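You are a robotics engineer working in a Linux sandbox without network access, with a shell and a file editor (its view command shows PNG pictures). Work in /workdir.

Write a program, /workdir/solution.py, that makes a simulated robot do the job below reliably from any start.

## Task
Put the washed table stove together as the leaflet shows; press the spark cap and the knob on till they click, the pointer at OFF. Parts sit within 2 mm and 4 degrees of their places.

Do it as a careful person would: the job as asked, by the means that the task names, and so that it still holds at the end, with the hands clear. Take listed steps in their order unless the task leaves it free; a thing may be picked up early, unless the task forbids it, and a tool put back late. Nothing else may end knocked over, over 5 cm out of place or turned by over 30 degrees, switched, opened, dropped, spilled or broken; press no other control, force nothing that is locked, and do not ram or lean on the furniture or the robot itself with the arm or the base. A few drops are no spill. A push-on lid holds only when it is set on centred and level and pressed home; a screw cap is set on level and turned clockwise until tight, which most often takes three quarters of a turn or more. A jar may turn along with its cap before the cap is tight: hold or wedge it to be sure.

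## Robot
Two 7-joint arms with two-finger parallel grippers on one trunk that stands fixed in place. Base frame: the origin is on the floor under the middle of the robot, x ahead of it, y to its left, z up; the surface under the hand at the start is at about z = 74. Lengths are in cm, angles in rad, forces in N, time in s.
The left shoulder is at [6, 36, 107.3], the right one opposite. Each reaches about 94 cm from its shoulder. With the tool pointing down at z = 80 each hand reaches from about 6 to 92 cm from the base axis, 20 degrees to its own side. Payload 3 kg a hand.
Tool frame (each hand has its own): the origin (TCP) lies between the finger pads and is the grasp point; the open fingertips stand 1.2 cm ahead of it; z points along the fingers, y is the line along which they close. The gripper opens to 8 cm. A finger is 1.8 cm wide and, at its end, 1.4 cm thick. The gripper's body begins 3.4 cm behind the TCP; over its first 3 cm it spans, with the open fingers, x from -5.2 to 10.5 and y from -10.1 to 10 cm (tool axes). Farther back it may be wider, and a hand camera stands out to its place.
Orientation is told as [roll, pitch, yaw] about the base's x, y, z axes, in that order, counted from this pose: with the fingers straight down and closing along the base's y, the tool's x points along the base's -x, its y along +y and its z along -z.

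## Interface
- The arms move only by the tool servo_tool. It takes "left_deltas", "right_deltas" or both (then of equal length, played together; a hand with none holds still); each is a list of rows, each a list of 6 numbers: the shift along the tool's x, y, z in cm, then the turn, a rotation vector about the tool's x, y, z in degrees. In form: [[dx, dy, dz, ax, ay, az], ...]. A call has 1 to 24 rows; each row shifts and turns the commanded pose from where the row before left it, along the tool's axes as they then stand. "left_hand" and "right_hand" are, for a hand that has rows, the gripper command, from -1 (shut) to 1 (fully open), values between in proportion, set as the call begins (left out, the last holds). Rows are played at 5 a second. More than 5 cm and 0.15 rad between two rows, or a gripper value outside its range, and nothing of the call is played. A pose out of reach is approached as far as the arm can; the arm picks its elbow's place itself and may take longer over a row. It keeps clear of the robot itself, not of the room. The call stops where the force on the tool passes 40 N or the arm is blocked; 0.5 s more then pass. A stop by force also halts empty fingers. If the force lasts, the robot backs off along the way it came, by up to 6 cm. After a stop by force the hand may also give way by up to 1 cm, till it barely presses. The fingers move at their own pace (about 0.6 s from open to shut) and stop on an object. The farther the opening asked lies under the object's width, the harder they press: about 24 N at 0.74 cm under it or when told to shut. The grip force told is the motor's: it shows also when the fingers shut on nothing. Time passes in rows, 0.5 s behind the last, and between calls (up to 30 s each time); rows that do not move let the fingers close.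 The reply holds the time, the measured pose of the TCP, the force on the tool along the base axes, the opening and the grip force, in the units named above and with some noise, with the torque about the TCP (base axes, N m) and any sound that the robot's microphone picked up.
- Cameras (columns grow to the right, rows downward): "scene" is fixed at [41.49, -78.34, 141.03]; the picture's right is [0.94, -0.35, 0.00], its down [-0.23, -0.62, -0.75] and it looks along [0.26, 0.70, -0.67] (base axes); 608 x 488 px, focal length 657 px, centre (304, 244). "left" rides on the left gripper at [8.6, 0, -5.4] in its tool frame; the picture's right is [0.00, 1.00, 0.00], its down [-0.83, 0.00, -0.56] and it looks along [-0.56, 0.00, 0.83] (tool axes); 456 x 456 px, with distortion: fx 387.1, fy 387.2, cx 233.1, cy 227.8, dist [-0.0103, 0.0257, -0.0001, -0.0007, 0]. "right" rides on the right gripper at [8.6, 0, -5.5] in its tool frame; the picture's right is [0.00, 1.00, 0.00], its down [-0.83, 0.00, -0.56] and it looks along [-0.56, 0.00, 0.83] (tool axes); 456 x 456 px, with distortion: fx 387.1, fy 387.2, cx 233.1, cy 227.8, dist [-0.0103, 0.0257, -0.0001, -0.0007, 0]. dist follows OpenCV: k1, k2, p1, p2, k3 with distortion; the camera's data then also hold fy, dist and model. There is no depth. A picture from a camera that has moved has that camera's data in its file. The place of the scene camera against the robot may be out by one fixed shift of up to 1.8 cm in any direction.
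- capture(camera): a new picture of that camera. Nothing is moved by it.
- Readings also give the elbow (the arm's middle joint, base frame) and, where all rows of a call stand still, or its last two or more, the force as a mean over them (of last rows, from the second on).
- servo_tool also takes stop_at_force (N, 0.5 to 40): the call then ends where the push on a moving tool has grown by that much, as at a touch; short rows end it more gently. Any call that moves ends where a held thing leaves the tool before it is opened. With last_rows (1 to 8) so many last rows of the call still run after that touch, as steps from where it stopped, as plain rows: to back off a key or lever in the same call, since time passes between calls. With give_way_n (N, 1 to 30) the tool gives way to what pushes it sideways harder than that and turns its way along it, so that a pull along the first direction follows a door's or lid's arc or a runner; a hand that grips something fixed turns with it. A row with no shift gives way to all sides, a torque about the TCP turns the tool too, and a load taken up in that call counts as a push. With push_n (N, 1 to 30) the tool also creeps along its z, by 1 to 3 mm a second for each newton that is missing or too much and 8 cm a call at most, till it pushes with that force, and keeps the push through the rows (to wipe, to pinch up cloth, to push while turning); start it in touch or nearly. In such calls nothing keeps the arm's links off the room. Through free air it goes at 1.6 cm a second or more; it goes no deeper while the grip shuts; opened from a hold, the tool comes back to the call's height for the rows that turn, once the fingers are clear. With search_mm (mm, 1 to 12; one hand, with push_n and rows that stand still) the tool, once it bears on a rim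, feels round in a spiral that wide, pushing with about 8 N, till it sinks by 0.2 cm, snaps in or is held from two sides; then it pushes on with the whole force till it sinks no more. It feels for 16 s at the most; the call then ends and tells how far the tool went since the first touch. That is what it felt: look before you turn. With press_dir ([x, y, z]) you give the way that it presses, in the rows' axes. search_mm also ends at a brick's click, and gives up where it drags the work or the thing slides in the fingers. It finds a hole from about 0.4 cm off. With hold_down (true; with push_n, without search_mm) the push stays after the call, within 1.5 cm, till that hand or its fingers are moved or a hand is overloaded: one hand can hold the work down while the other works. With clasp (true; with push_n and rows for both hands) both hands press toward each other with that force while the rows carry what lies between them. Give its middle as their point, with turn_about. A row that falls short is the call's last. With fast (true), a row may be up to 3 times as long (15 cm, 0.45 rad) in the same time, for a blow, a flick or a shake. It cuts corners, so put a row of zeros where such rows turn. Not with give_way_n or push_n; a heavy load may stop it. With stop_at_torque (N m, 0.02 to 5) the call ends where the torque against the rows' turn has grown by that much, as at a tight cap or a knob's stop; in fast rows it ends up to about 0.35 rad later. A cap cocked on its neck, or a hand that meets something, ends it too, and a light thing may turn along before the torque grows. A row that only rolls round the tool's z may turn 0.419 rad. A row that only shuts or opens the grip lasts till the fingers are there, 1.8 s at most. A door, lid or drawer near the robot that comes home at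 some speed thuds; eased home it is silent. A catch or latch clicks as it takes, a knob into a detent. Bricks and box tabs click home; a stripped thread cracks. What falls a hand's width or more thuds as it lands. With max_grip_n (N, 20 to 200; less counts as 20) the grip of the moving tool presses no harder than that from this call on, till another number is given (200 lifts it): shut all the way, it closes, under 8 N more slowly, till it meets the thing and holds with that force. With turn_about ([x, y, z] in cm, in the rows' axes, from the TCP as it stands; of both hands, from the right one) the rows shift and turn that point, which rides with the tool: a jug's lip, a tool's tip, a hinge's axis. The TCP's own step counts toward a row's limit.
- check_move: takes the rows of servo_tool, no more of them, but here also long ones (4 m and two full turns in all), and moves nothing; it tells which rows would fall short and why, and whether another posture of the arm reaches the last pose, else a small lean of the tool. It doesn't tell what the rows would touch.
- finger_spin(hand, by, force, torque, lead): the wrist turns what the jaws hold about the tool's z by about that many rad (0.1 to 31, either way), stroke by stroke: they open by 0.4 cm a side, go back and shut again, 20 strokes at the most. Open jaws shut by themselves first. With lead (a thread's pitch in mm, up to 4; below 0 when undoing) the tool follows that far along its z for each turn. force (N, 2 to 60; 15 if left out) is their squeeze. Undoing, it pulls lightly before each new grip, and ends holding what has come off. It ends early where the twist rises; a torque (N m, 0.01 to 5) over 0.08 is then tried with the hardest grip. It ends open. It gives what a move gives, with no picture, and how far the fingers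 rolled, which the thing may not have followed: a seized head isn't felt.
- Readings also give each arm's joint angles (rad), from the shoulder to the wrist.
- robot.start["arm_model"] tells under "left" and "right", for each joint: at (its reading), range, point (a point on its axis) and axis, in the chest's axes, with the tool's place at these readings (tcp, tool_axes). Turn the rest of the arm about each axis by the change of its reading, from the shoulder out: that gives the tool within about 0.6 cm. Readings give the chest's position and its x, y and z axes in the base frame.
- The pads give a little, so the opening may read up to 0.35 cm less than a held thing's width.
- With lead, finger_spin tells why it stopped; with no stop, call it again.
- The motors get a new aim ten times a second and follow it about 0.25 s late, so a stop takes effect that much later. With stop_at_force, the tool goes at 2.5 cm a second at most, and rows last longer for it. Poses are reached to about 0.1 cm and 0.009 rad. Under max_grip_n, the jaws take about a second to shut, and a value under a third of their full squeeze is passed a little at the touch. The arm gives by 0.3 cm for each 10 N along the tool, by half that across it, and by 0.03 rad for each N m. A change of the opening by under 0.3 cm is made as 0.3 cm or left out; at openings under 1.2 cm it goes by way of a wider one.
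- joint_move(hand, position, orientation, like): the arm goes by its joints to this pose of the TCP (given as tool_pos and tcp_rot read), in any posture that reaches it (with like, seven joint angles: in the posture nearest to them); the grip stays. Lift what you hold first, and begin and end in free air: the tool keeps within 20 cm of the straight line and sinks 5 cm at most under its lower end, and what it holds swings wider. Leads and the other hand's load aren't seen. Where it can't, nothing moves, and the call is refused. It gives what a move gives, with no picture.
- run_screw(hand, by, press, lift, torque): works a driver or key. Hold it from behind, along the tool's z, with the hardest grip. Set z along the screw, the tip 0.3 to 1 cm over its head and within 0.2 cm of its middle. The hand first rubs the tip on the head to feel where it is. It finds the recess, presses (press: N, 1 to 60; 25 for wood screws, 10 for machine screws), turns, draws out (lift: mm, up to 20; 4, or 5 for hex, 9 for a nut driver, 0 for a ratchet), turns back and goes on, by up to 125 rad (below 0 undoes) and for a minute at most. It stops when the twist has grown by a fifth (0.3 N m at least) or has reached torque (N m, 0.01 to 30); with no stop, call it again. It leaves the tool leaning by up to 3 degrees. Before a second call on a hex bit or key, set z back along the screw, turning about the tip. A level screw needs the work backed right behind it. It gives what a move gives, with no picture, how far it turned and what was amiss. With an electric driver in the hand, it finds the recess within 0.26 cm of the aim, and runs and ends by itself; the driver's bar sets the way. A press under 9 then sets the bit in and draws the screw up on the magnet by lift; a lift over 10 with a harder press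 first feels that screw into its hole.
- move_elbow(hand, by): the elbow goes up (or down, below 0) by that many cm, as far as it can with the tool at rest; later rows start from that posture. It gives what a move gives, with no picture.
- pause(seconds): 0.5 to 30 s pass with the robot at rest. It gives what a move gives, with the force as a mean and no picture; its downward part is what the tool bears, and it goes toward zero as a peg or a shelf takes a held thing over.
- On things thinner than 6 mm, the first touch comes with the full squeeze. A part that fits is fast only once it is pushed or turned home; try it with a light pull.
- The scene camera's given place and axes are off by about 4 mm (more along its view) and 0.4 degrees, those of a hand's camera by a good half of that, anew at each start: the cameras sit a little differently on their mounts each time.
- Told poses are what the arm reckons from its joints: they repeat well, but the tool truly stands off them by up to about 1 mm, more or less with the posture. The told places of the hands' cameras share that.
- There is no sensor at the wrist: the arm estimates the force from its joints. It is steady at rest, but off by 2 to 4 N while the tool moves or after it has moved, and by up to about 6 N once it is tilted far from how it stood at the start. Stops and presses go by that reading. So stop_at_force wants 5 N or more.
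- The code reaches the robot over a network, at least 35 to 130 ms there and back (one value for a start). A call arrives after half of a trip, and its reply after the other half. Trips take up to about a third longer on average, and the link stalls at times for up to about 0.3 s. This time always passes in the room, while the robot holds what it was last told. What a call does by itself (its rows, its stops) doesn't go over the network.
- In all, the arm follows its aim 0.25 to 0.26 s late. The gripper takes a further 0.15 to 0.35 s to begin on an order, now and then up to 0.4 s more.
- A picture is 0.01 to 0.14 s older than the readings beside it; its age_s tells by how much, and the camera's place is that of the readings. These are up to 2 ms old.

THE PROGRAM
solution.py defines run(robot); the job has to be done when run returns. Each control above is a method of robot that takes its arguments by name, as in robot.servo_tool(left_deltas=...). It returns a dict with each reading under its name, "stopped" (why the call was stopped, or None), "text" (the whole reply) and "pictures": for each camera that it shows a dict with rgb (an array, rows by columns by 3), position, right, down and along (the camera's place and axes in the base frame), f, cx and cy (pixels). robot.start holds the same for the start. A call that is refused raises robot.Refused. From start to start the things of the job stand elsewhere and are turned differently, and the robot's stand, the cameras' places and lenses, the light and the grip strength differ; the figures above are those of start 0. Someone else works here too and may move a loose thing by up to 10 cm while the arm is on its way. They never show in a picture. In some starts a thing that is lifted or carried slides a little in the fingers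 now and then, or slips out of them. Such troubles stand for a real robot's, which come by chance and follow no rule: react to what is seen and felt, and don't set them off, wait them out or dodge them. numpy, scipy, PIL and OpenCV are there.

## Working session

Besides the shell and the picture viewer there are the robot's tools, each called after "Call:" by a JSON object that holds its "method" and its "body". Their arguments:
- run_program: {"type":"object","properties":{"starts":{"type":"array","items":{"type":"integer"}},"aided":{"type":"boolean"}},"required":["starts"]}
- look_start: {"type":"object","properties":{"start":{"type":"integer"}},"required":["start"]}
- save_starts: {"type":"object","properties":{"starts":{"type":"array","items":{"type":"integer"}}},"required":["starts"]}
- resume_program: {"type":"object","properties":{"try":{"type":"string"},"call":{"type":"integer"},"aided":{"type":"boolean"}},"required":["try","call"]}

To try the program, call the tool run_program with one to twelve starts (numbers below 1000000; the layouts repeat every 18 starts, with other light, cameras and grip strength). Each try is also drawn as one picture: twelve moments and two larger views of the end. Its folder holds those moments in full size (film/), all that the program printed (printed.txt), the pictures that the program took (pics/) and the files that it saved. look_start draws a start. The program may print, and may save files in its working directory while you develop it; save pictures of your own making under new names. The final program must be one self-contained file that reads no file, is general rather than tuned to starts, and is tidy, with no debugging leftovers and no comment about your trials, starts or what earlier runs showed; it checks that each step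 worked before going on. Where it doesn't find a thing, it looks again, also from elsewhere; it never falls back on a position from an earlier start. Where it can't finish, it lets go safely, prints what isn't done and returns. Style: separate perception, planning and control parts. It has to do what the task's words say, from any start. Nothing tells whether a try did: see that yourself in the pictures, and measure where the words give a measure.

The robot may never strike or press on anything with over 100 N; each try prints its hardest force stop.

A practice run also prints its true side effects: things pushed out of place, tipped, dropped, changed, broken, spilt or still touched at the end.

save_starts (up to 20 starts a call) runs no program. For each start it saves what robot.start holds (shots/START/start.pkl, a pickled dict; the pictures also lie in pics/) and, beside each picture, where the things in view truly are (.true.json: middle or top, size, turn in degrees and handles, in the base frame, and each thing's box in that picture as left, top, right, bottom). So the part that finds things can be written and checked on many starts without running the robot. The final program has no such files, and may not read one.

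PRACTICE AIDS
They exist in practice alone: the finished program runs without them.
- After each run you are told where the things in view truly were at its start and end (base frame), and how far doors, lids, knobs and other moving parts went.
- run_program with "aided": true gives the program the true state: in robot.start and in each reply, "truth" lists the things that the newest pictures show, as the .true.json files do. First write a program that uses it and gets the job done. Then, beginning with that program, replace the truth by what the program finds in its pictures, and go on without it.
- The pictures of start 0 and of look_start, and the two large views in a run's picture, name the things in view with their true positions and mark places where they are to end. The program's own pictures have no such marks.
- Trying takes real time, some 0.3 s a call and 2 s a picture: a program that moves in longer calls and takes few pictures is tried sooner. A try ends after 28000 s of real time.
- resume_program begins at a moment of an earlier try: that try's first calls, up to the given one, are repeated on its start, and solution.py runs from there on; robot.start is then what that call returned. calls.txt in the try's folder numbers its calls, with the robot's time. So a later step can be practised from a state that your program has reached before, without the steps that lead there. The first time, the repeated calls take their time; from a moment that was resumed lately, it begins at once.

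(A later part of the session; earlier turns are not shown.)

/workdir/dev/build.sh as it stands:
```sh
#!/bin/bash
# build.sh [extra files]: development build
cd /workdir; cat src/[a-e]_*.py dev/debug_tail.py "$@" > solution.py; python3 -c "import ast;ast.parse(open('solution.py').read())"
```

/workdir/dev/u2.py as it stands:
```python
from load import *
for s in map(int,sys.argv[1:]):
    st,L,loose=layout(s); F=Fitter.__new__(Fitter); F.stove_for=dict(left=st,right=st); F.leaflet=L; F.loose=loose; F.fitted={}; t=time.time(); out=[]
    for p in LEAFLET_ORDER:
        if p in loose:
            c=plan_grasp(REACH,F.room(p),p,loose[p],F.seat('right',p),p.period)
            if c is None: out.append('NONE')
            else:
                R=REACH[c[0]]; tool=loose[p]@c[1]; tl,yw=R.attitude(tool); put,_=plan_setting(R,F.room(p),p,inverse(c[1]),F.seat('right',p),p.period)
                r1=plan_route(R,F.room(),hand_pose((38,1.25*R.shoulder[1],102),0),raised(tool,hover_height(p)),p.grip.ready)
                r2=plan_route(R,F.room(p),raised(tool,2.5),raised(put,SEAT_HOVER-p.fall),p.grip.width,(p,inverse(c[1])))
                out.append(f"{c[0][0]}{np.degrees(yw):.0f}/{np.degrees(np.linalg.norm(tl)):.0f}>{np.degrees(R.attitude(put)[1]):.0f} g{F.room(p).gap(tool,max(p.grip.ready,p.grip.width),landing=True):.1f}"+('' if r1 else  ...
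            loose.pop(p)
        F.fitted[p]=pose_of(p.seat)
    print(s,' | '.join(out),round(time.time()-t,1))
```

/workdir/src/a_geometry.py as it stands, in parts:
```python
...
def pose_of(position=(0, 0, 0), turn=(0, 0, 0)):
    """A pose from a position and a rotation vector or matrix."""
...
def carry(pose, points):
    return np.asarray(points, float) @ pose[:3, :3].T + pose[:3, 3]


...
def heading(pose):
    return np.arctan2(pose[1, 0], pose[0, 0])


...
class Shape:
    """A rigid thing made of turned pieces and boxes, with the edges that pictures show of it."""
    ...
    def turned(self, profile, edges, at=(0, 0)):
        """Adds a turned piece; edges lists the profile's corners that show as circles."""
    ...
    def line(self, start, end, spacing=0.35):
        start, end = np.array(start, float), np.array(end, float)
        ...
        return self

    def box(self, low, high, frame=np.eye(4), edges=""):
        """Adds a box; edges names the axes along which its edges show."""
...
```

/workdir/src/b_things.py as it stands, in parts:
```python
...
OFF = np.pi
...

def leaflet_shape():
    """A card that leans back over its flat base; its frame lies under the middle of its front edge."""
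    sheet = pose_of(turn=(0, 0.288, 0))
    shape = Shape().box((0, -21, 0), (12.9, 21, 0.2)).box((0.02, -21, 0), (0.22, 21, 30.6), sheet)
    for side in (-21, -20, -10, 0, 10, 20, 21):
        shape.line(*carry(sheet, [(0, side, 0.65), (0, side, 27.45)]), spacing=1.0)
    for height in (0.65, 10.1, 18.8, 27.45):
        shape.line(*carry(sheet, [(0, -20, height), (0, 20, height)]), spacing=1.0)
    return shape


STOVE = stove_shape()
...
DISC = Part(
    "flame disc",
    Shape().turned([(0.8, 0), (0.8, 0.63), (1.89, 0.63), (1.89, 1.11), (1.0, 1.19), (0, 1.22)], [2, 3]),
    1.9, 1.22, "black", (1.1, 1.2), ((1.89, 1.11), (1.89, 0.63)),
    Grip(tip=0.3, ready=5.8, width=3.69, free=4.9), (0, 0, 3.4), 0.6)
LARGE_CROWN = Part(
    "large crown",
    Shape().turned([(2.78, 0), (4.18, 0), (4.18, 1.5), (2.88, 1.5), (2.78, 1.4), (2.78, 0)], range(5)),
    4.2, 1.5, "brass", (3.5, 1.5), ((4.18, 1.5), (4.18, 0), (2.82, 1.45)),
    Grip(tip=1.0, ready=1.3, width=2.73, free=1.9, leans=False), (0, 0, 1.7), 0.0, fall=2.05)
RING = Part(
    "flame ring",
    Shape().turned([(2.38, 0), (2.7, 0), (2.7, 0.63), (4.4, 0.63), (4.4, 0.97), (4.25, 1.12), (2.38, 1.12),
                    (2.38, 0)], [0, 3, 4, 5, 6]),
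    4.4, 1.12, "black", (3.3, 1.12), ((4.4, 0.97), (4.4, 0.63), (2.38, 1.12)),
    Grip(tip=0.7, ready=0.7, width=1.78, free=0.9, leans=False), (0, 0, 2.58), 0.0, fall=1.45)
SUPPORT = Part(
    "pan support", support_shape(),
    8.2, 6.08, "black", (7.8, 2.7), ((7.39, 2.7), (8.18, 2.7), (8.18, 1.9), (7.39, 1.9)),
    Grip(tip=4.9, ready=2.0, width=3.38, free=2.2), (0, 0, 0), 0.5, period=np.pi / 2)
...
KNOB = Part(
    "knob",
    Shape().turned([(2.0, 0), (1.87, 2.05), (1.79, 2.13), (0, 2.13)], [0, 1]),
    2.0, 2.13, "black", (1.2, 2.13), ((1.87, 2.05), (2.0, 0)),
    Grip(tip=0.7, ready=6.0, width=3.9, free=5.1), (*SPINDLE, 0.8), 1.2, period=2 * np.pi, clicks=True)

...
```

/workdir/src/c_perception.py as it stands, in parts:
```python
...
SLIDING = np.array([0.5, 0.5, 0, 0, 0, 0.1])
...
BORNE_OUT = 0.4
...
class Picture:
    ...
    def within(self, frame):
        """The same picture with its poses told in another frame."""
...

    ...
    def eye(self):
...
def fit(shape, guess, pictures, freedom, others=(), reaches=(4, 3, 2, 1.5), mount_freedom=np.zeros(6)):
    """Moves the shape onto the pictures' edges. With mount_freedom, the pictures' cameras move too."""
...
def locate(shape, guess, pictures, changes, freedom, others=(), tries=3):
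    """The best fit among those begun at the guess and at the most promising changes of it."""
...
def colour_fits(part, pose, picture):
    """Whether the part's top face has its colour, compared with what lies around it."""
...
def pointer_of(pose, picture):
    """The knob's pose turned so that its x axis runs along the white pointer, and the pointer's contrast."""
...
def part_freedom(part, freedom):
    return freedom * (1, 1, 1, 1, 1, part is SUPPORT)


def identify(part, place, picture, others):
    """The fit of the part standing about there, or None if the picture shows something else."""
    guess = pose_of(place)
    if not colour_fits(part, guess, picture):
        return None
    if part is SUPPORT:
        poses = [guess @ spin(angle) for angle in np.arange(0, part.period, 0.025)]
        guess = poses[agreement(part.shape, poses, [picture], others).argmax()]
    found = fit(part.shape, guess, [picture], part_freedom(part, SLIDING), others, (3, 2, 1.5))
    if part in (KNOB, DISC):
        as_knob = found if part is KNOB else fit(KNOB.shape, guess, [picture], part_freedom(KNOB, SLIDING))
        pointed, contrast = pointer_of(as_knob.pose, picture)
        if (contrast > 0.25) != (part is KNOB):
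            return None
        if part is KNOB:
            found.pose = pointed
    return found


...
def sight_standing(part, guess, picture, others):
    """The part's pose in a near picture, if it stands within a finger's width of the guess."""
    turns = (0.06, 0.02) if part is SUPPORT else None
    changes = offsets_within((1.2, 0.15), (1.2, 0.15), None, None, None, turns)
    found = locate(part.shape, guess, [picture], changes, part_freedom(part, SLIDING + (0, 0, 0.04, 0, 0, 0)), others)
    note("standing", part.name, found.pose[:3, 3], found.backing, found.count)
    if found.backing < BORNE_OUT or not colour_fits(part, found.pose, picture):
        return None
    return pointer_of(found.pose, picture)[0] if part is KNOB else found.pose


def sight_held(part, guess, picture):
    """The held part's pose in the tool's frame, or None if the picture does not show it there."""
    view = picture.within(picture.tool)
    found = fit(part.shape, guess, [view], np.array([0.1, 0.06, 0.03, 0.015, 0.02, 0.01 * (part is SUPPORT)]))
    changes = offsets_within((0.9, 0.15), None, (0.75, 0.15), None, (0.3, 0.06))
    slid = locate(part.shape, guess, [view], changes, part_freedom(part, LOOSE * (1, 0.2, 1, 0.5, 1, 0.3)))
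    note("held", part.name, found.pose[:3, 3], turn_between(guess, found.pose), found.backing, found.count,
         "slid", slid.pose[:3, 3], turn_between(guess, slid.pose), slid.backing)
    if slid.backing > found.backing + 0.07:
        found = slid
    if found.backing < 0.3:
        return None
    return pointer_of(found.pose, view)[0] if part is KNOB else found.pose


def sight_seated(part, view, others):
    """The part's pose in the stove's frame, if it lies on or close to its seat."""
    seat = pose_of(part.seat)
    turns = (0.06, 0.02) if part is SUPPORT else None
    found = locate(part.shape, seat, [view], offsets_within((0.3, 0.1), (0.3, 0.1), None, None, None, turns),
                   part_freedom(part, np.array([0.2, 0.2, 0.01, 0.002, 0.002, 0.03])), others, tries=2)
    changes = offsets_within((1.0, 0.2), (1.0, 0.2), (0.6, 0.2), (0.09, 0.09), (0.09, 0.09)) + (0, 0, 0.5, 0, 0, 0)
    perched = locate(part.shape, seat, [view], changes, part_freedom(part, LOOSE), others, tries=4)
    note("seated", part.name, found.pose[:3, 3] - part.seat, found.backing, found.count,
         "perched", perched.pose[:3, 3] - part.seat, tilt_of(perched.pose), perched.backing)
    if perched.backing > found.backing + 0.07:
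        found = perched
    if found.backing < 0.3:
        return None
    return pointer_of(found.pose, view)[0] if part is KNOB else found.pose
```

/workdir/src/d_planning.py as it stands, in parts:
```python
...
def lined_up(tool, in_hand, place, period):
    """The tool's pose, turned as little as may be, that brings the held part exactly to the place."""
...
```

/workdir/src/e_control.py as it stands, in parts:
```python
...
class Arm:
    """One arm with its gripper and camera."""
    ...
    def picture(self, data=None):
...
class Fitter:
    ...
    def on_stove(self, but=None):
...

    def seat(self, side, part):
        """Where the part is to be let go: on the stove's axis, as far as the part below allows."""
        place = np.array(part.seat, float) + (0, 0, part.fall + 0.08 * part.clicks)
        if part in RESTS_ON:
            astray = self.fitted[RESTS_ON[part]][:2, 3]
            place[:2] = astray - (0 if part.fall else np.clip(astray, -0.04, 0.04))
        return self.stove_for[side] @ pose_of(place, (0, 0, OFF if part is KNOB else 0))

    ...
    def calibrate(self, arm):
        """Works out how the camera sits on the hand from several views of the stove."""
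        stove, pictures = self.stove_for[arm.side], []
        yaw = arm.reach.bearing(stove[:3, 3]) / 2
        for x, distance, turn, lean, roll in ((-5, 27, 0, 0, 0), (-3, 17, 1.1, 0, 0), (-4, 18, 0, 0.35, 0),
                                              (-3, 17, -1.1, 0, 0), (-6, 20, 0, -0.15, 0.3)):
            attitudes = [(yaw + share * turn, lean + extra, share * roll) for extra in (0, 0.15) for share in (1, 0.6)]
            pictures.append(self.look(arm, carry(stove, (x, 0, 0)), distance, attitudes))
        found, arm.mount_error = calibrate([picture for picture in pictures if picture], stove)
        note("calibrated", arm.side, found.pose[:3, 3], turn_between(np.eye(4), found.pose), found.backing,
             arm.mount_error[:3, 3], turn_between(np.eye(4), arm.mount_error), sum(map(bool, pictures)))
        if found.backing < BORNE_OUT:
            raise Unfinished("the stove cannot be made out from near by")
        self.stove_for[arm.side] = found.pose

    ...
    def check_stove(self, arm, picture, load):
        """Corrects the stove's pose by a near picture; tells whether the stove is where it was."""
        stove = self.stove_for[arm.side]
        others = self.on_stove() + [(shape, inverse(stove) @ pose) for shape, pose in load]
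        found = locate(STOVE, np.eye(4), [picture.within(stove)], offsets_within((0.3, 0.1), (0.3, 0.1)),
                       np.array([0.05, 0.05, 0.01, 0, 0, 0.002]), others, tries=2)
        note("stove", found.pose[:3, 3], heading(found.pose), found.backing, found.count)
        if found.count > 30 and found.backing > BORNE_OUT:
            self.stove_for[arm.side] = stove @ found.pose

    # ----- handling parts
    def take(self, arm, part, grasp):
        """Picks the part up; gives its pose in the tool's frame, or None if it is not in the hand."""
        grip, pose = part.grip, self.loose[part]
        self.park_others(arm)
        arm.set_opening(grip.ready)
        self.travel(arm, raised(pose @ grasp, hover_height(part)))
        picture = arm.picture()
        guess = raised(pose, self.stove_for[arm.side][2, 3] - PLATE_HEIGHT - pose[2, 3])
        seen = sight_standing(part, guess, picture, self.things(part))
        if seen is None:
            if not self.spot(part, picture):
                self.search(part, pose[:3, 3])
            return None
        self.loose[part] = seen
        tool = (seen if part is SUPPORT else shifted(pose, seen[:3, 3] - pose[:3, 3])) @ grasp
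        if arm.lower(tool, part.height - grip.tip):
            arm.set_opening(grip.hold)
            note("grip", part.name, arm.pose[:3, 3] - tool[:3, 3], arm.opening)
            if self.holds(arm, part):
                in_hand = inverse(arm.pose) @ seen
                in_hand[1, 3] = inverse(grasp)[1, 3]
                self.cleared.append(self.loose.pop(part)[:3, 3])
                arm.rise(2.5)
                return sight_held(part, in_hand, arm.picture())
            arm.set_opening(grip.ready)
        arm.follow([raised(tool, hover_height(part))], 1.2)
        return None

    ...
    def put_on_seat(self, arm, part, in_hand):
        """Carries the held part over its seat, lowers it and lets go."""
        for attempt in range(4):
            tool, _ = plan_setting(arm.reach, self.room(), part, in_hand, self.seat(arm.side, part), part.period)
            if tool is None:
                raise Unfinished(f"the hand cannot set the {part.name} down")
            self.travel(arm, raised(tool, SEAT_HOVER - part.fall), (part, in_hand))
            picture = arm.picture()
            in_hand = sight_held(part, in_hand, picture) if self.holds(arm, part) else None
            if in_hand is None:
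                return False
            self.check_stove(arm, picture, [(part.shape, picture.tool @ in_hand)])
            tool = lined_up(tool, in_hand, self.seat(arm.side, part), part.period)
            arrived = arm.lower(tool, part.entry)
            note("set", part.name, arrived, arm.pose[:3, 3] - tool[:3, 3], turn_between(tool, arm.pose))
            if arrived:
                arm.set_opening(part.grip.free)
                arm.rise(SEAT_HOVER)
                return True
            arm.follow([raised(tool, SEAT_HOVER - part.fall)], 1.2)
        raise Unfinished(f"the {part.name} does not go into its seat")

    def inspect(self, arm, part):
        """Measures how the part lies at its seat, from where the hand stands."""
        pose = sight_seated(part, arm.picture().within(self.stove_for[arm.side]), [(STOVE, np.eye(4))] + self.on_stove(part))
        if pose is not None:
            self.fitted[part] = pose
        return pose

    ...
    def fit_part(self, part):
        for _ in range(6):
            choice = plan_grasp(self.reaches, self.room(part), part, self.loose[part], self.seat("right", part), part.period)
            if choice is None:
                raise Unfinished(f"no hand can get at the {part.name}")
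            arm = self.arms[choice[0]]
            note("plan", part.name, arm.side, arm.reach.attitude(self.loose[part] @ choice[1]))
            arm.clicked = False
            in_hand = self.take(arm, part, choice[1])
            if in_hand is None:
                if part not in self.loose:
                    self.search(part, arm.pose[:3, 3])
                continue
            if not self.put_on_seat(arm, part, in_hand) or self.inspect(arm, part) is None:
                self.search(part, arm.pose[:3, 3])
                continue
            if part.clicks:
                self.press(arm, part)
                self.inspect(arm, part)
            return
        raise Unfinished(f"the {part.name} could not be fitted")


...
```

```bash
cd /workdir && python3 - <<'EOF'
import re
def sub(path, old, new, count=1):
    s=open(path).read(); assert old in s, (path, old[:60]); open(path,'w').write(s.replace(old,new,count))
b='src/b_things.py'; c='src/c_perception.py'; e='src/e_control.py'
sub(b,'''def leaflet_shape():''','''def knob_shape():
    """Its white pointer runs along x."""
    shape = Shape().turned([(2.01, 0), (1.95, 1.94), (1.79, 2.15), (0, 2.15)], [0, 2])
    for side in (-0.17, 0.17):
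        shape.line((0.2, side, 2.18), (2.0, side, 2.18), 0.15).line((2.0, side, 0.52), (2.0, side, 2.18), 0.15)
    return shape.box((0.2, -0.17, 0.52), (2.0, 0.17, 2.18))


def leaflet_shape():''')
sub(b,'''    "knob",
    Shape().turned([(2.0, 0), (1.87, 2.05), (1.79, 2.13), (0, 2.13)], [0, 1]),
    2.0, 2.13, "black", (1.2, 2.13), ((1.87, 2.05), (2.0, 0)),''','''    "knob", knob_shape(),
    2.0, 2.15, "black", (1.2, 2.15), ((1.87, 2.05), (2.0, 0)),''')
sub(c,'''    return freedom * (1, 1, 1, 1, 1, part is SUPPORT)
''','''    return freedom * (1, 1, 1, 1, 1, part.period > 0)


def with_pointer(part, found, picture, freedom, others=()):
    """The knob's fit made anew along its pointer; any other part's fit as it is."""
    if part is not KNOB:
        return found
    return fit(KNOB.shape, pointer_of(found.pose, picture)[0], [picture], freedom, others, (3, 2, 1.5))
''')
sub(c,'''        as_knob = found if part is KNOB else fit(KNOB.shape, guess, [picture], part_freedom(KNOB, SLIDING))
        pointed, contrast = pointer_of(as_knob.pose, picture)
        if (contrast > 0.25) != (part is KNOB):
            return None
        if part is KNOB:
            found.pose = pointed
    return found
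''','''        as_knob = found if part is KNOB else fit(KNOB.shape, guess, [picture], SLIDING)
        if (pointer_of(as_knob.pose, picture)[1] > 0.25) != (part is KNOB):
            return None
    return with_pointer(part, found, picture, SLIDING, others)
''')
sub(c,'''    found = locate(part.shape, guess, [picture], changes, part_freedom(part, SLIDING + (0, 0, 0.04, 0, 0, 0)), others)
    note("standing", part.name, found.pose[:3, 3], found.backing, found.count)
    if found.backing < BORNE_OUT or not colour_fits(part, found.pose, picture):
        return None
    return pointer_of(found.pose, picture)[0] if part is KNOB else found.pose
''','''    freedom = part_freedom(part, SLIDING + (0, 0, 0.04, 0, 0, 0))
    found = with_pointer(part, locate(part.shape, guess, [picture], changes, freedom, others), picture, freedom, others)
    note("standing", part.name, found.pose[:3, 3], heading(found.pose), found.backing, found.count)
    return found.pose if found.backing > BORNE_OUT and colour_fits(part, found.pose, picture) else None
''')
sub(c,'''np.array([0.1, 0.06, 0.03, 0.015, 0.02, 0.01 * (part is SUPPORT)]))''','''part_freedom(part, np.array([0.1, 0.06, 0.03, 0.015, 0.02, 0.02])))''')
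sub(c,'''    if found.backing < 0.3:
        return None
    return pointer_of(found.pose, view)[0] if part is KNOB else found.pose


def sight_seated''','''    return found.pose if found.backing > 0.3 else None


def sight_seated''')
sub(c,'''    seat = pose_of(part.seat)
    turns = (0.06, 0.02) if part is SUPPORT else None
''','''    seat = pose_of(part.seat, (0, 0, OFF if part is KNOB else 0))
    turns = (0.06, 0.02) if part.period else None
''')
sub(c,'''    note("seated", part.name, found.pose[:3, 3] - part.seat, found.backing''','''    note("seated", part.name, found.pose[:3, 3] - part.seat, heading(found.pose), found.backing''')
sub(c,'''    if found.backing < 0.3:
        return None
    return pointer_of(found.pose, view)[0] if part is KNOB else found.pose''','''    return found.pose if found.backing > 0.3 else None''')

sub(e,'''    def seat(self, side, part):''','''    def seat(self, stove, part):''')
sub(e,'''return self.stove_for[side] @ pose_of(place''','''return stove @ pose_of(place''')
sub(e,'''self.seat(arm.side, part), part.period)
            if tool is None''','''self.seat(self.stove_for[arm.side], part), part.period)
            if tool is None''')
sub(e,'''            self.check_stove(arm, picture, [(part.shape, picture.tool @ in_hand)])
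            tool = lined_up(tool, in_hand, self.seat(arm.side, part), part.period)''','''            stove = self.check_stove(arm, picture, [(part.shape, picture.tool @ in_hand)])
            tool = lined_up(tool, in_hand, self.seat(stove, part), part.period)''')
sub(e,'''self.seat("right", part)''','''self.seat(self.stove, part)''')
sub(e,'''np.array([0.05, 0.05, 0.01, 0, 0, 0.002]), others, tries=2)''','''np.array([0.05, 0.05, 0.02, 0, 0, 0.003]), others, tries=2)''')
sub(e,'''        if found.count > 30 and found.backing > BORNE_OUT:
            self.stove_for[arm.side] = stove @ found.pose
''','''        return stove @ found.pose if found.count > 30 and found.backing > BORNE_OUT else stove
''')
sub(e,'''        pose = sight_seated(part, arm.picture().within(self.stove_for[arm.side]), [(STOVE, np.eye(4))] + self.on_stove(part))
        if pose is not None:
            self.fitted[part] = pose
''','''        picture = arm.picture()
        self.fitted.pop(part, None)
        stove = self.check_stove(arm, picture, [(part.shape, self.stove_for[arm.side] @ pose_of(part.seat))])
        pose = sight_seated(part, picture.within(stove), [(STOVE, np.eye(4))] + self.on_stove(part))
        if pose is not None:
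            self.fitted[part] = pose
        if part in (LARGE_CROWN, RING, SUPPORT):
            sight_seated(DISC, picture.within(stove), [(STOVE, np.eye(4))] + self.on_stove(DISC))
''')
sub(e,'''        for x, distance, turn, lean, roll in ((-5, 27, 0, 0, 0), (-3, 17, 1.1, 0, 0), (-4, 18, 0, 0.35, 0),
                                              (-3, 17, -1.1, 0, 0), (-6, 20, 0, -0.15, 0.3)):''','''        for x, y, distance, turn, lean, roll in ((-5, 0, 27, 0, 0, 0), (-3, -4, 17, 1.1, 0, 0), (1, 0, 18, 0, 0.35, 0),
                                                 (-3, 4, 17, -1.1, 0, 0), (-9, 0, 20, 0, -0.15, 0.3)):''')
sub(e,'carry(stove, (x, 0, 0)), distance','carry(stove, (x, y, 0)), distance')
sub('dev/u2.py',"F.seat('right',p)","F.seat(st,p)",9)
EOF
cat > dev/debug_tail.py <<'EOF'


# ---- development only
import pickle as _pickle, time as _time, traceback as _tb
np.set_printoptions(precision=3, suppress=True, linewidth=200)
_state = dict(n=0, truth={}, t=0, log=[], calls=0)
def note(*words):
    with open('notes.txt', 'a') as f:
        print(f"[{_state['t']:.0f}s c{_state['calls']} p{_state['n'] - 1}]", *[round(float(w), 3) if isinstance(w, (float, np.floating)) else w for w in words], file=f)
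_picture = Arm.picture
def _saving_picture(self, data=None):
    if data is None:
        rep = self.robot.capture(camera=self.side); data = rep["pictures"][self.side]; _state['calls'] += 1
        for t in rep.get("truth", []): _state['truth'][t['name']] = t
    p = _picture(self, data)
    ok, png = cv2.imencode('.png', data['rgb'])
    _pickle.dump(dict(data={k: v for k, v in data.items() if k != 'rgb'}, png=png, tool=p.tool, opening=self.opening, mount=self.mount_error, side=self.side, truth=dict(_state['truth'])), open(f"p{_state['n']:03d}.pkl", 'wb'))
    _state['n'] += 1
    return p
Arm.picture = _saving_picture
_read0 = Arm._read
def _read1(self, reply):
    _read0(self, reply); _state['t'] = reply['time_s']; _state['calls'] += reply is not self.robot.start
    for t in reply.get("truth", []): _state['truth'][t['name']] = t
    _state['log'].append(dict(t=reply['time_s'], call=_state['calls'], side=self.side, pose=self.pose, opening=self.opening, force=reply[self.side + '_ft_force'], grip=reply[self.side + '_grasp_force'], joints=reply.get(self.side + '_joint angles'), truth={t['name']: t for t in reply.get('truth', [])}))
    heard = [l for l in reply['text'].splitlines() if 'heard' in l]
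    if reply.get('stopped') or heard: note('  reply', self.side, self.pose[:3, 3], reply[self.side + '_ft_force'], self.opening, (reply.get('stopped') or '')[:160], heard)
Arm._read = _read1
_run0 = run
def run(robot):
    try: _run0(robot)
    except Exception: print(_tb.format_exc()[-900:])
    _pickle.dump(_state['log'], open('log.pkl', 'wb'))
EOF
bash dev/build.sh; cd dev; cat u1.py | head -30; timeout 500 python3 u1.py 2>&1 | tail -22
```

```text
from load import *
for s in map(int,sys.argv[1:]):
    T=truth0(s); P=start_pics(s); t=time.time()
    st=pose_of(np.array(T['table stove']['centre'])+[2.5,0,1.5]); f=find_stove(P,79)
    L=find_leaflet(P,st); tl=T.get('stove leaflet')
    print(s,'stove',f and ((f.pose[:3,3]-st[:3,3]),round(float(f.backing),2),f.count),'leaflet',tl and L.pose[:2,3]-tl['centre'][:2],tl and (np.degrees(heading(L.pose))-90-tl['yaw']).round(1),round(L.backing,2),L.count,end=' ')
    cl=find_parts(LEAFLET_ORDER,P,74,[(STOVE,st),(LEAFLET,L.pose)],{})
    for n,p in TRUE.items():
        c=np.array(T[n]['centre'][:2]) if n in T else np.zeros(2)
        if p in cl:
            if np.linalg.norm(cl[p][:2,3]-c)>0.8: print('WRONG',p.name,cl[p][:2,3],c,end='; ')
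            if p.period: print('yaw',np.degrees(wrapped(heading(cl[p])-np.radians(T[n]['yaw']-90),p.period)).round(1),end=' ')
        elif any(pp.shows(circle(p.radius,75,12)+[*c,0]).mean()>0.6 for pp in P): print('MISS',p.name,end='; ')
    print()
```

```bash
cd /workdir/dev; timeout 550 python3 u1.py $(seq 0 17) 2>&1 | cut -c1-200 | tail -22
```

```text
0 stove (array([ 0.01, -0.09,  0.14]), 0.7, 692) leaflet [-6.55 -0.05] -0.6 0.67 213 yaw 0.8 yaw -0.8 
1 stove (array([0.09, 0.16, 0.14]), 0.82, 428) leaflet [-6.5  0. ] 0.0 0.71 189 yaw -0.1 yaw 0.1 
2 stove (array([-0.11, -0.04, -0.21]), 0.65, 198) leaflet [-6.6 -0.3] -0.3 0.59 252 yaw -2.9 
3 stove (array([-0.09,  0.01, -0.16]), 0.7, 730) leaflet [-6.6 -0.3] 0.3 0.62 240 yaw 0.4 yaw 5.7 
4 stove (array([ 0.21, -0.01, -0.13]), 0.72, 592) leaflet [-6.85  0.05] 0.7 0.75 195 yaw 1.0 yaw -1.6 
5 stove (array([ 38.54, -12.02,   0.26]), 0.28, 283) leaflet [-6.2  -0.05] -0.9 0.65 154 yaw 0.7 yaw -0.3 
6 stove (array([-0.  ,  0.13, -0.13]), 0.72, 500) leaflet [-6.6 -0.7] 1.9 0.52 134 WRONG spill dish [ 68.21 -21.31] [ 68.9 -20.8]; yaw -0.3 yaw 0.7 
7 stove (array([-0.26, -0.09,  0.4 ]), 0.69, 544) leaflet [-6.75 -0.1 ] -0.9 0.65 221 yaw -0.4 yaw -0.8 
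8 stove (array([ 0.25,  0.15, -0.19]), 0.83, 198) leaflet [-6.25  0.1 ] -1.1 0.58 179 yaw 0.3 yaw -0.3 
9 stove (array([ 0.13,  0.23, -0.04]), 0.79, 506) leaflet [-6.75 -0.5 ] 0.0 0.45 205 yaw 0.3 yaw -0.7 
10 stove (array([ 0.02, -0.14,  0.25]), 0.72, 818) leaflet [-6.4 -0.1] 0.1 0.57 205 yaw -0.1 MISS spark cap; yaw -1.7 
11 stove (array([-0.16, -0.07, -0.45]), 0.75, 394) leaflet [-6.7 -0.1] -0.7 0.57 158 yaw 0.4 yaw 0.9 
12 stove (array([ 0.09,  0.05, -0.33]), 0.8, 273) leaflet [-6.7 -0.2] 0.7 0.65 200 yaw 0.4 yaw 1.0 
13 stove (array([ 0.04, -0.04,  0.08]), 0.67, 818) leaflet [-6.45  0.3 ] -0.3 0.67 257 yaw 0.0 yaw 1.0 
14 stove (array([ 0.03, -0.07, -0.07]), 0.65, 568) leaflet None None 0.62 195 yaw 0.1 yaw 0.6 
15 stove (array([-0.13, -0.04,  0.3 ]), 0.71, 738) leaflet [-6.65 -0.05] 1.1 0.66 202 yaw 0.1 yaw -1.8 
16 stove (array([ 0.01, -0.01, -0.24]), 0.67, 368) leaflet None None 0.69 223 yaw -0.0 yaw 0.7 
17 stove (array([-0.19, -0.08,  0.16]), 0.67, 494) leaflet [-6.65  0.2 ] -0.7 0.67 146 MISS pan support; yaw 3.0 
```

Call:
{"method": "run_program", "body": {"starts": [18,20,21,22,23,24], "aided": true}}

```text
start 18: the program ran to its end; ended at 325 s after 190 calls; force stops 0; side effects: ts cover is still touched; picture: runs/012_start18/film.png
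truly, at the start (base frame, cm): blue spill dish middle [73.0, -25.1, 74.7], turned -96.0 degrees; burner body middle [57.6, -26.2, 75.4], turned -134.0 degrees; small brass crown middle [66.2, 13.8, 75.0], turned -85.0 degrees; small flame disc middle [60.0, 11.3, 74.6], turned 5.0 degrees; large brass crown middle [60.5, -39.5, 74.7], turned 108.0 degrees; black flame ring middle [58.9, 28.3, 74.5], turned -32.0 degrees; pan support middle [80.3, 24.2, 77.0], turned 87.0 degrees; chrome bezel middle [77.0, -38.7, 74.3], turned -82.0 degrees; stove knob middle [83.7, -39.5, 75.1], turned 98.0 degrees; red spark cap middle [52.5, 1.2, 74.8], turned 92.0 degrees; table stove middle [68.5, -4.0, 77.5], turned -90.0 degrees; steel katori bowl middle [47.8, -58.5, 75.4], turned 90.0 degrees; coconut cham-cham middle [61.8, -62.3, 75.5], turned -180.0 degrees; press handle middle [59.8, 44.3, 74.8], turned -180.0 degrees; sweets plate middle [61.8, -65.0, 74.8], turned 90.0 degrees
truly, at the end (base frame, cm): blue spill dish middle [70.9, -4.0, 79.7], turned -97.0 degrees; burner body middle [71.0, -4.0, 80.5], turned -134.0 degrees; small flame disc middle [71.0, -4.0, 83.0], turned 80.0 degrees; large brass crown middle [71.1, -4.0, 81.4], turned 109.0 degrees; black flame ring middle [58.9, 28.2, 77.0], turned -32.0 degrees; pan support middle [80.3, 24.2, 77.0], turned 87.0 degrees; chrome bezel middle [77.0, -38.7, 74.3], turned -82.0 degrees; stove knob middle [83.7, -39.5, 75.1], turned 98.0 degrees; press handle middle [59.8, 44.3, 74.8], turned -180.0 degrees; steel katori bowl middle [47.8, -58.5, 75.4], turned 90.0 degrees; table stove middle [68.5, -4.0, 77.5], turned -90.0 degrees; steel katori bowl middle [47.8, -69.5, 75.4], turned 90.0 degrees; coconut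 cham-cham middle [61.8, -62.3, 75.5], turned -180.0 degrees; sweets plate middle [61.8, -65.0, 74.8], turned 90.0 degrees; coconut cham-cham middle [61.8, -67.8, 75.5], turned -180.0 degrees
Not done: the hand cannot set the flame ring down

start 20: the program ran to its end; ended at 455 s after 300 calls; force stops 0; side effects: none; picture: runs/012_start20/film.png
truly, at the start (base frame, cm): blue spill dish middle [68.8, -24.5, 74.7], turned -95.0 degrees; burner body middle [52.8, -24.6, 75.4], turned -177.0 degrees; small brass crown middle [63.7, 11.3, 75.0], turned 64.0 degrees; small flame disc middle [52.8, 12.2, 74.6], turned -124.0 degrees; large brass crown middle [54.8, -38.6, 74.7], turned 96.0 degrees; black flame ring middle [50.2, 28.3, 74.5], turned -130.0 degrees; pan support middle [68.9, 28.8, 77.0], turned -20.0 degrees; chrome bezel middle [81.4, -40.7, 74.3], turned 92.0 degrees; stove knob middle [73.0, -36.2, 75.1], turned 12.0 degrees; red spark cap middle [46.4, 4.4, 74.8], turned -104.0 degrees; table stove middle [63.5, -4.0, 77.5], turned -90.0 degrees; stove leaflet middle [85.5, -12.0, 88.7], turned -88.0 degrees; press handle middle [54.8, 44.3, 74.8], turned -180.0 degrees
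truly, at the end (base frame, cm): blue spill dish middle [65.9, -4.0, 79.7], turned -97.0 degrees; burner body middle [65.9, -3.9, 80.5], turned -161.0 degrees; large brass crown middle [65.9, -3.9, 81.4], turned 99.0 degrees; black flame ring middle [66.0, -3.9, 82.1], turned -148.0 degrees; pan support middle [65.9, -3.9, 82.0], turned -90.0 degrees; chrome bezel middle [54.1, -9.2, 79.3], turned 46.0 degrees; red spark cap middle [54.0, 1.8, 80.1], turned -149.0 degrees; dough roll middle [31.3, 45.3, 76.4], turned -90.0 degrees; steel noodle bowl middle [41.8, 45.3, 75.4], turned -90.0 degrees; steel barrel middle [39.8, 54.8, 76.6], turned -90.0 degrees; dough saucer middle [31.3, 45.3, 74.6], turned 90.0 degrees; steel katori bowl middle [42.8, -58.5, 75.4], turned 90.0 degrees; red yoke middle [55.9, 56.8, 74.9], turned -90.0 degrees; coconut cham-cham middle [56.8, -62.2, 75.5], turned -180.0 degrees; sweets plate middle [56.8, -65.0, 74.8], turned 90.0 degrees; coconut cham-cham middle [56.8, -67.7, 75.5], turned -180.0 degrees

start 21: the program ran to its end; ended at 52 s after 27 calls; force stops 0; side effects: none; picture: runs/012_start21/film.png
truly, at the start (base frame, cm): blue spill dish middle [74.3, -15.5, 74.7], turned -87.0 degrees; burner body middle [57.2, -12.7, 75.4], turned -87.0 degrees; small brass crown middle [70.1, 23.6, 75.0], turned 74.0 degrees; small flame disc middle [57.6, 21.7, 74.6], turned -76.0 degrees; large brass crown middle [55.4, -23.2, 74.7], turned -88.0 degrees; black flame ring middle [66.8, 37.2, 74.5], turned 8.0 degrees; pan support middle [86.4, 32.2, 77.0], turned -166.0 degrees; chrome bezel middle [82.3, -29.1, 74.3], turned -29.0 degrees; stove knob middle [67.1, -32.4, 75.1], turned 159.0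 degrees; red spark cap middle [63.0, 24.5, 74.8], turned -99.0 degrees; table stove middle [68.5, 6.0, 77.5], turned -90.0 degrees; coconut cham-cham middle [61.8, -52.2, 75.5], turned -180.0 degrees; stove leaflet middle [91.1, -2.1, 88.7], turned -88.0 degrees; press handle middle [59.8, 54.3, 74.8], turned -180.0 degrees; sweets plate middle [61.8, -55.0, 74.8], turned 90.0 degrees
truly, at the end (base frame, cm): blue spill dish middle [74.3, -15.5, 74.7], turned -87.0 degrees; burner body middle [57.2, -12.7, 75.4], turned -87.0 degrees; small brass crown middle [70.1, 23.6, 75.0], turned 74.0 degrees; small flame disc middle [57.6, 21.7, 74.6], turned -76.0 degrees; large brass crown middle [55.4, -23.2, 74.7], turned -88.0 degrees; black flame ring middle [66.8, 37.2, 74.5], turned 8.0 degrees; pan support middle [86.4, 32.2, 77.0], turned -166.0 degrees; chrome bezel middle [82.3, -29.1, 74.3], turned -29.0 degrees; stove knob middle [67.1, -32.4, 75.1], turned 159.0 degrees; red spark cap middle [63.0, 24.5, 74.8], turned -99.0 degrees; table stove middle [68.5, 6.0, 77.5], turned -90.0 degrees; stove leaflet middle [91.1, -2.1, 88.7], turned -88.0 degrees; press handle middle [59.8, 54.3, 74.8], turned -180.0 degrees
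Not done: the stove cannot be made out from near by

start 22: the program ran to its end; ended at 309 s after 191 calls; force stops 0; side effects: ts support is still touched; picture: runs/012_start22/film.png
truly, at the start (base frame, cm): blue spill dish middle [73.1, -19.9, 74.7], turned -90.0 degrees; burner body middle [57.1, -16.7, 75.4], turned 157.0 degrees; small brass crown middle [60.2, 37.0, 75.0], turned 60.0 degrees; small flame disc middle [58.8, 15.9, 74.6], turned -95.0 degrees; large brass crown middle [58.6, -32.1, 74.7], turned 151.0 degrees; black flame ring middle [56.5, 28.5, 74.5], turned 89.0 degrees; pan support middle [74.9, 23.4, 77.0], turned -90.0 degrees; chrome bezel middle [72.0, -39.6, 74.3], turned -84.0 degrees; stove knob middle [81.8, -32.7, 75.1], turned -34.0 degrees; red spark cap middle [76.3, 34.8, 74.8], turned -112.0 degrees; table stove middle [68.5, 1.0, 77.5], turned -90.0 degrees; steel katori bowl middle [47.8, -53.5, 75.4], turned 90.0 degrees; stove leaflet middle [91.8, -4.5, 88.7], turned -89.0 degrees; press handle middle [59.8, 49.3, 74.8], turned -180.0 degrees; steel noodle bowl middle [46.8, 50.3, 75.4], turned -90.0 degrees
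truly, at the end (base frame, cm): blue spill dish middle [70.9, 1.1, 79.7], turned -91.0 degrees; burner body middle [71.0, 0.9, 80.5], turned 158.0 degrees; small flame disc middle [71.0, 0.8, 83.0], turned -34.0 degrees; large brass crown middle [71.0, 1.0, 81.4], turned 176.0 degrees; black flame ring middle [71.0, 1.0, 82.1], turned 34.0 degrees; pan support middle [74.9, 23.4, 79.4], turned -90.0 degrees; chrome bezel middle [72.0, -39.6, 74.3], turned -84.0 degrees; stove knob middle [81.8, -32.7, 75.1], turned -34.0 degrees; red spark cap middle [76.3, 34.8, 74.8], turned -112.0 degrees; table stove middle [68.5, 1.0, 77.5], turned -90.0 degrees; steel katori bowl middle [47.8, -53.5, 75.4], turned 90.0 degrees; press handle middle [59.8, 49.3, 74.8], turned -180.0 degrees; stove leaflet middle [91.8, -4.5, 88.7], turned -89.0 degrees; steel katori bowl middle [47.8, -64.5, 75.4], turned 90.0 degrees; coconut cham-cham middle [61.8, -57.3, 75.5], turned -180.0 degrees; sweets plate middle [61.8, -60.0, 74.8], turned 90.0 degrees
Not done: the left hand finds no free way

start 23: the program ran to its end; ended at 457 s after 301 calls; force stops 0; side effects: none; picture: runs/012_start23/film.png
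truly, at the start (base frame, cm): blue spill dish middle [62.7, -10.3, 74.7], turned -89.0 degrees; burner body middle [47.8, -10.9, 75.4], turned -17.0 degrees; small brass crown middle [52.1, 31.5, 75.0], turned 126.0 degrees; small flame disc middle [46.0, 31.4, 74.6], turned 101.0 degrees; large brass crown middle [47.5, -24.4, 74.7], turned -124.0 degrees; black flame ring middle [47.5, 41.9, 74.5], turned -173.0 degrees; pan support middle [70.3, 38.2, 77.0], turned -95.0 degrees; chrome bezel middle [58.7, -23.5, 74.3], turned -109.0 degrees; stove knob middle [71.4, -22.2, 75.1], turned -74.0 degrees; red spark cap middle [58.4, 43.4, 74.8], turned -33.0 degrees; table stove middle [58.5, 11.0, 77.5], turned -90.0 degrees; stove leaflet middle [80.3, 4.7, 88.7], turned -88.0 degrees; press handle middle [49.8, 59.3, 74.8], turned -180.0 degrees
truly, at the end (base frame, cm): blue spill dish middle [60.9, 11.0, 79.7], turned -88.0 degrees; burner body middle [61.0, 11.0, 80.5], turned 13.0 degrees; small brass crown middle [61.1, 11.0, 82.0], turned 169.0 degrees; small flame disc middle [61.2, 10.9, 83.0], turned 115.0 degrees; large brass crown middle [60.9, 11.0, 81.4], turned -124.0 degrees; black flame ring middle [60.9, 11.0, 82.1], turned 134.0 degrees; pan support middle [61.0, 11.0, 82.0], turned -180.0 degrees; chrome bezel middle [49.2, 5.8, 79.3], turned -109.0 degrees; stove knob middle [49.2, 5.8, 80.9], turned -89.0 degrees; red spark cap middle [49.0, 16.8, 80.1], turned -77.0 degrees; steel katori bowl middle [37.8, -43.5, 75.4], turned 90.0 degrees; steel katori bowl middle [37.8, -54.5, 75.4], turned 90.0 degrees; coconut cham-cham middle [51.8, -47.2, 75.5], turned -180.0 degrees; coconut cham-cham middle [51.8, -52.7, 75.5], turned -180.0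 degrees; sweets plate middle [51.8, -50.0, 74.8], turned 90.0 degrees; steel noodle bowl middle [36.8, 60.3, 75.4], turned -90.0 degrees

start 24: the program ran to its end; ended at 581 s after 355 calls; force stops 0; side effects: none; picture: runs/012_start24/film.png
truly, at the start (base frame, cm): blue spill dish middle [68.9, -20.8, 74.7], turned -97.0 degrees; burner body middle [54.6, -19.4, 75.4], turned -68.0 degrees; small brass crown middle [56.8, 18.5, 75.0], turned -86.0 degrees; small flame disc middle [50.2, 16.7, 74.6], turned -138.0 degrees; large brass crown middle [52.6, -32.6, 74.7], turned -69.0 degrees; black flame ring middle [54.5, 28.7, 74.5], turned -73.0 degrees; pan support middle [73.2, 26.7, 77.0], turned -14.0 degrees; chrome bezel middle [63.2, -39.5, 74.3], turned -144.0 degrees; stove knob middle [73.7, -35.2, 75.1], turned 82.0 degrees; red spark cap middle [46.6, 0.6, 74.8], turned 19.0 degrees; table stove middle [63.5, 1.0, 77.5], turned -90.0 degrees; steel katori bowl middle [42.8, -53.5, 75.4], turned 90.0 degrees; coconut cham-cham middle [56.8, -57.2, 75.5], turned -180.0 degrees; sweets plate middle [56.8, -60.0, 74.8], turned 90.0 degrees; coconut cham-cham middle [56.8, -62.7, 75.5], turned -180.0 degrees; stove leaflet middle [85.0, -10.3, 88.7], turned -89.0 degrees
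truly, at the end (base frame, cm): blue spill dish middle [66.1, 1.1, 79.7], turned -98.0 degrees; burner body middle [66.1, 1.1, 80.5], turned -83.0 degrees; small flame disc middle [66.1, 1.0, 83.0], turned -107.0 degrees; large brass crown middle [66.2, 1.1, 81.4], turned -71.0 degrees; black flame ring middle [65.7, 1.0, 82.6], turned -83.0 degrees; pan support middle [66.1, 1.2, 82.0], turned -91.0 degrees; chrome bezel middle [54.2, -3.9, 79.3], turned -99.0 degrees; red spark cap middle [54.2, 7.0, 80.1], turned -24.0 degrees; dough roll middle [31.3, 50.3, 76.4], turned -90.0 degrees; steel noodle bowl middle [41.8, 50.3, 75.4], turned -90.0 degrees; dough saucer middle [31.3, 50.3, 74.6], turned 90.0 degrees; steel katori bowl middle [42.8, -53.5, 75.4], turned 90.0 degrees; steel barrel middle [39.8, 59.8, 76.6], turned -90.0 degrees; wooden piston middle [30.8, 59.8, 75.6], turned -90.0 degrees; press handle middle [54.8, 49.3, 74.8], turned -180.0 degrees; steel katori bowl middle [42.8, -64.5, 75.4], turned 90.0 degrees
```

```bash
cd /workdir/runs; for s in 18 21 22; do echo == $s; cat 012_start$s/notes.txt | cut -c1-190 | grep -v "plan\|grip " | tail -${N:-16}; done
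```

```text
== 18
[241s c141 p35] held flame disc [ 0.057 -0.022  1.517] [-0.002 -0.001 -0.   ] 0.846 46 slid [ 0.053 -0.017  1.524] [-0.005 -0.    -0.   ] 0.852
[245s c143 p36] held flame disc [ 0.06  -0.025  1.53 ] [-0.002  0.008  0.   ] 0.791 46 slid [ 0.025 -0.023  1.554] [-0.003  0.004  0.   ] 0.778
[245s c143 p36] stove [-0.01  -0.002  0.015] -0.001 0.828 304
[251s c149 p36] set flame disc True [ 0.026 -0.036  0.01 ] [-0.001 -0.002  0.004]
[255s c152 p37] stove [-0.005 -0.002  0.038] 0.0 0.806 308
[255s c152 p37] seated flame disc [ 0.071 -0.057  0.001] -0.0 0.833 66 perched [ 0.086 -0.055 -0.011] 0.006 0.831
[269s c157 p38] standing large crown [ 60.713 -39.53   74.255] 0.0 0.651 219
[284s c167 p39] held large crown [-0.036 -0.034  2.287] [0.007 0.002 0.   ] 0.831 155 slid [-0.045 -0.034  2.296] [ 0.008  0.001 -0.   ] 0.837
[289s c169 p40] held large crown [-0.031 -0.017  2.284] [-0.004  0.002  0.   ] 0.786 154 slid [-0.03  -0.017  2.283] [-0.004  0.003 -0.   ] 0.788
[289s c169 p40] stove [ 0.177 -0.178  0.   ] 0.001 0.381 185
[294s c175 p40] set large crown True [-0.047  0.005 -0.012] [-0.001  0.006  0.002]
[298s c178 p41] stove [ 0.175 -0.142 -0.02 ] 0.0 0.41 326
[298s c178 p41] seated large crown [ 0.095  0.11  -0.005] 0.0 0.634 217 perched [ 0.166  0.062 -0.153] 0.007 0.738
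[298s c178 p41] seated flame disc [-0.004  0.101 -0.002] -0.0 0.592 66 perched [ 0.084  0.113 -0.159] 0.006 0.714
[313s c183 p42] standing flame ring [58.972 28.221 74.027] 0.0 0.835 207
[325s c190 p43] held flame ring [-0.079 -0.023  1.913] [ 0.001 -0.     0.   ] 0.901 150 slid [-0.081 -0.023  1.915] [ 0.001 -0.    -0.   ] 0.899
== 21
[22s c11 p6] calibrated left [71.014  6.031 79.035] [ 0.002 -0.002 -0.001] 0.736 [-0.087  0.211  0.588] [ 0.004 -0.002  0.001] 5
[52s c27 p13] calibrated right [70.877  5.98  79.219] [-0.006 -0.     0.017] 0.37 [-0.183  0.195  0.035] [ 0.     0.004 -0.014] 5
== 22
[234s c143 p36] held large crown [0.035 0.017 2.12 ] [-0.     0.005  0.   ] 0.764 149 slid [0.036 0.016 2.118] [-0.     0.005  0.   ] 0.762
[234s c143 p36] stove [ 0.025 -0.02   0.019] 0.0 0.787 174
[240s c150 p36] set large crown True [-0.031 -0.052 -0.058] [-0.007 -0.004  0.007]
[244s c153 p37] stove [-0.004  0.001  0.033] 0.0 0.78 280
[244s c153 p37] seated large crown [-0.05  -0.037  0.006] -0.0 0.786 206 perched [-0.065 -0.049  0.04 ] 0.004 0.796
[244s c153 p37] seated flame disc [-0.045 -0.2    0.   ] -0.0 0.83 65 perched [-0.08  -0.208  0.037] 0.01 0.843
[259s c158 p38] standing flame ring [56.502 28.471 74.001] 0.0 0.838 210
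[273s c167 p39] held flame ring [-0.06  -0.065  1.907] [-0.001  0.004  0.   ] 0.862 143 slid [-0.06  -0.065  1.909] [-0.001  0.004  0.   ] 0.861
[278s c169 p40] held flame ring [-0.069 -0.068  1.912] [ 0.    -0.003  0.   ] 0.847 143 slid [-0.07  -0.068  1.913] [ 0.    -0.003 -0.   ] 0.847
[278s c169 p40] stove [ 0.    -0.013  0.005] 0.0 0.837 208
[284s c175 p40] set flame ring True [-0.019 -0.026 -0.026] [-0.001 -0.002  0.001]
[287s c178 p41] stove [0.013 0.012 0.01 ] -0.0 0.848 248
[287s c178 p41] seated flame ring [-0.044 -0.042 -0.006] 0.0 0.674 214 perched [-0.039 -0.039 -0.046] 0.008 0.735
[287s c178 p41] seated flame disc [-0.043 -0.2    0.002] 0.0 0.747 66 perched [-0.043 -0.199  0.026] 0.011 0.766
[294s c181 p42] standing pan support [74.907 23.339 74.048] 0.011 0.713 419
[309s c191 p43] held pan support [ 0.038 -0.054  6.133] [-0.001  0.005  0.006] 0.81 198 slid [ 0.038 -0.054  6.134] [-0.001  0.005  0.006] 0.813
```

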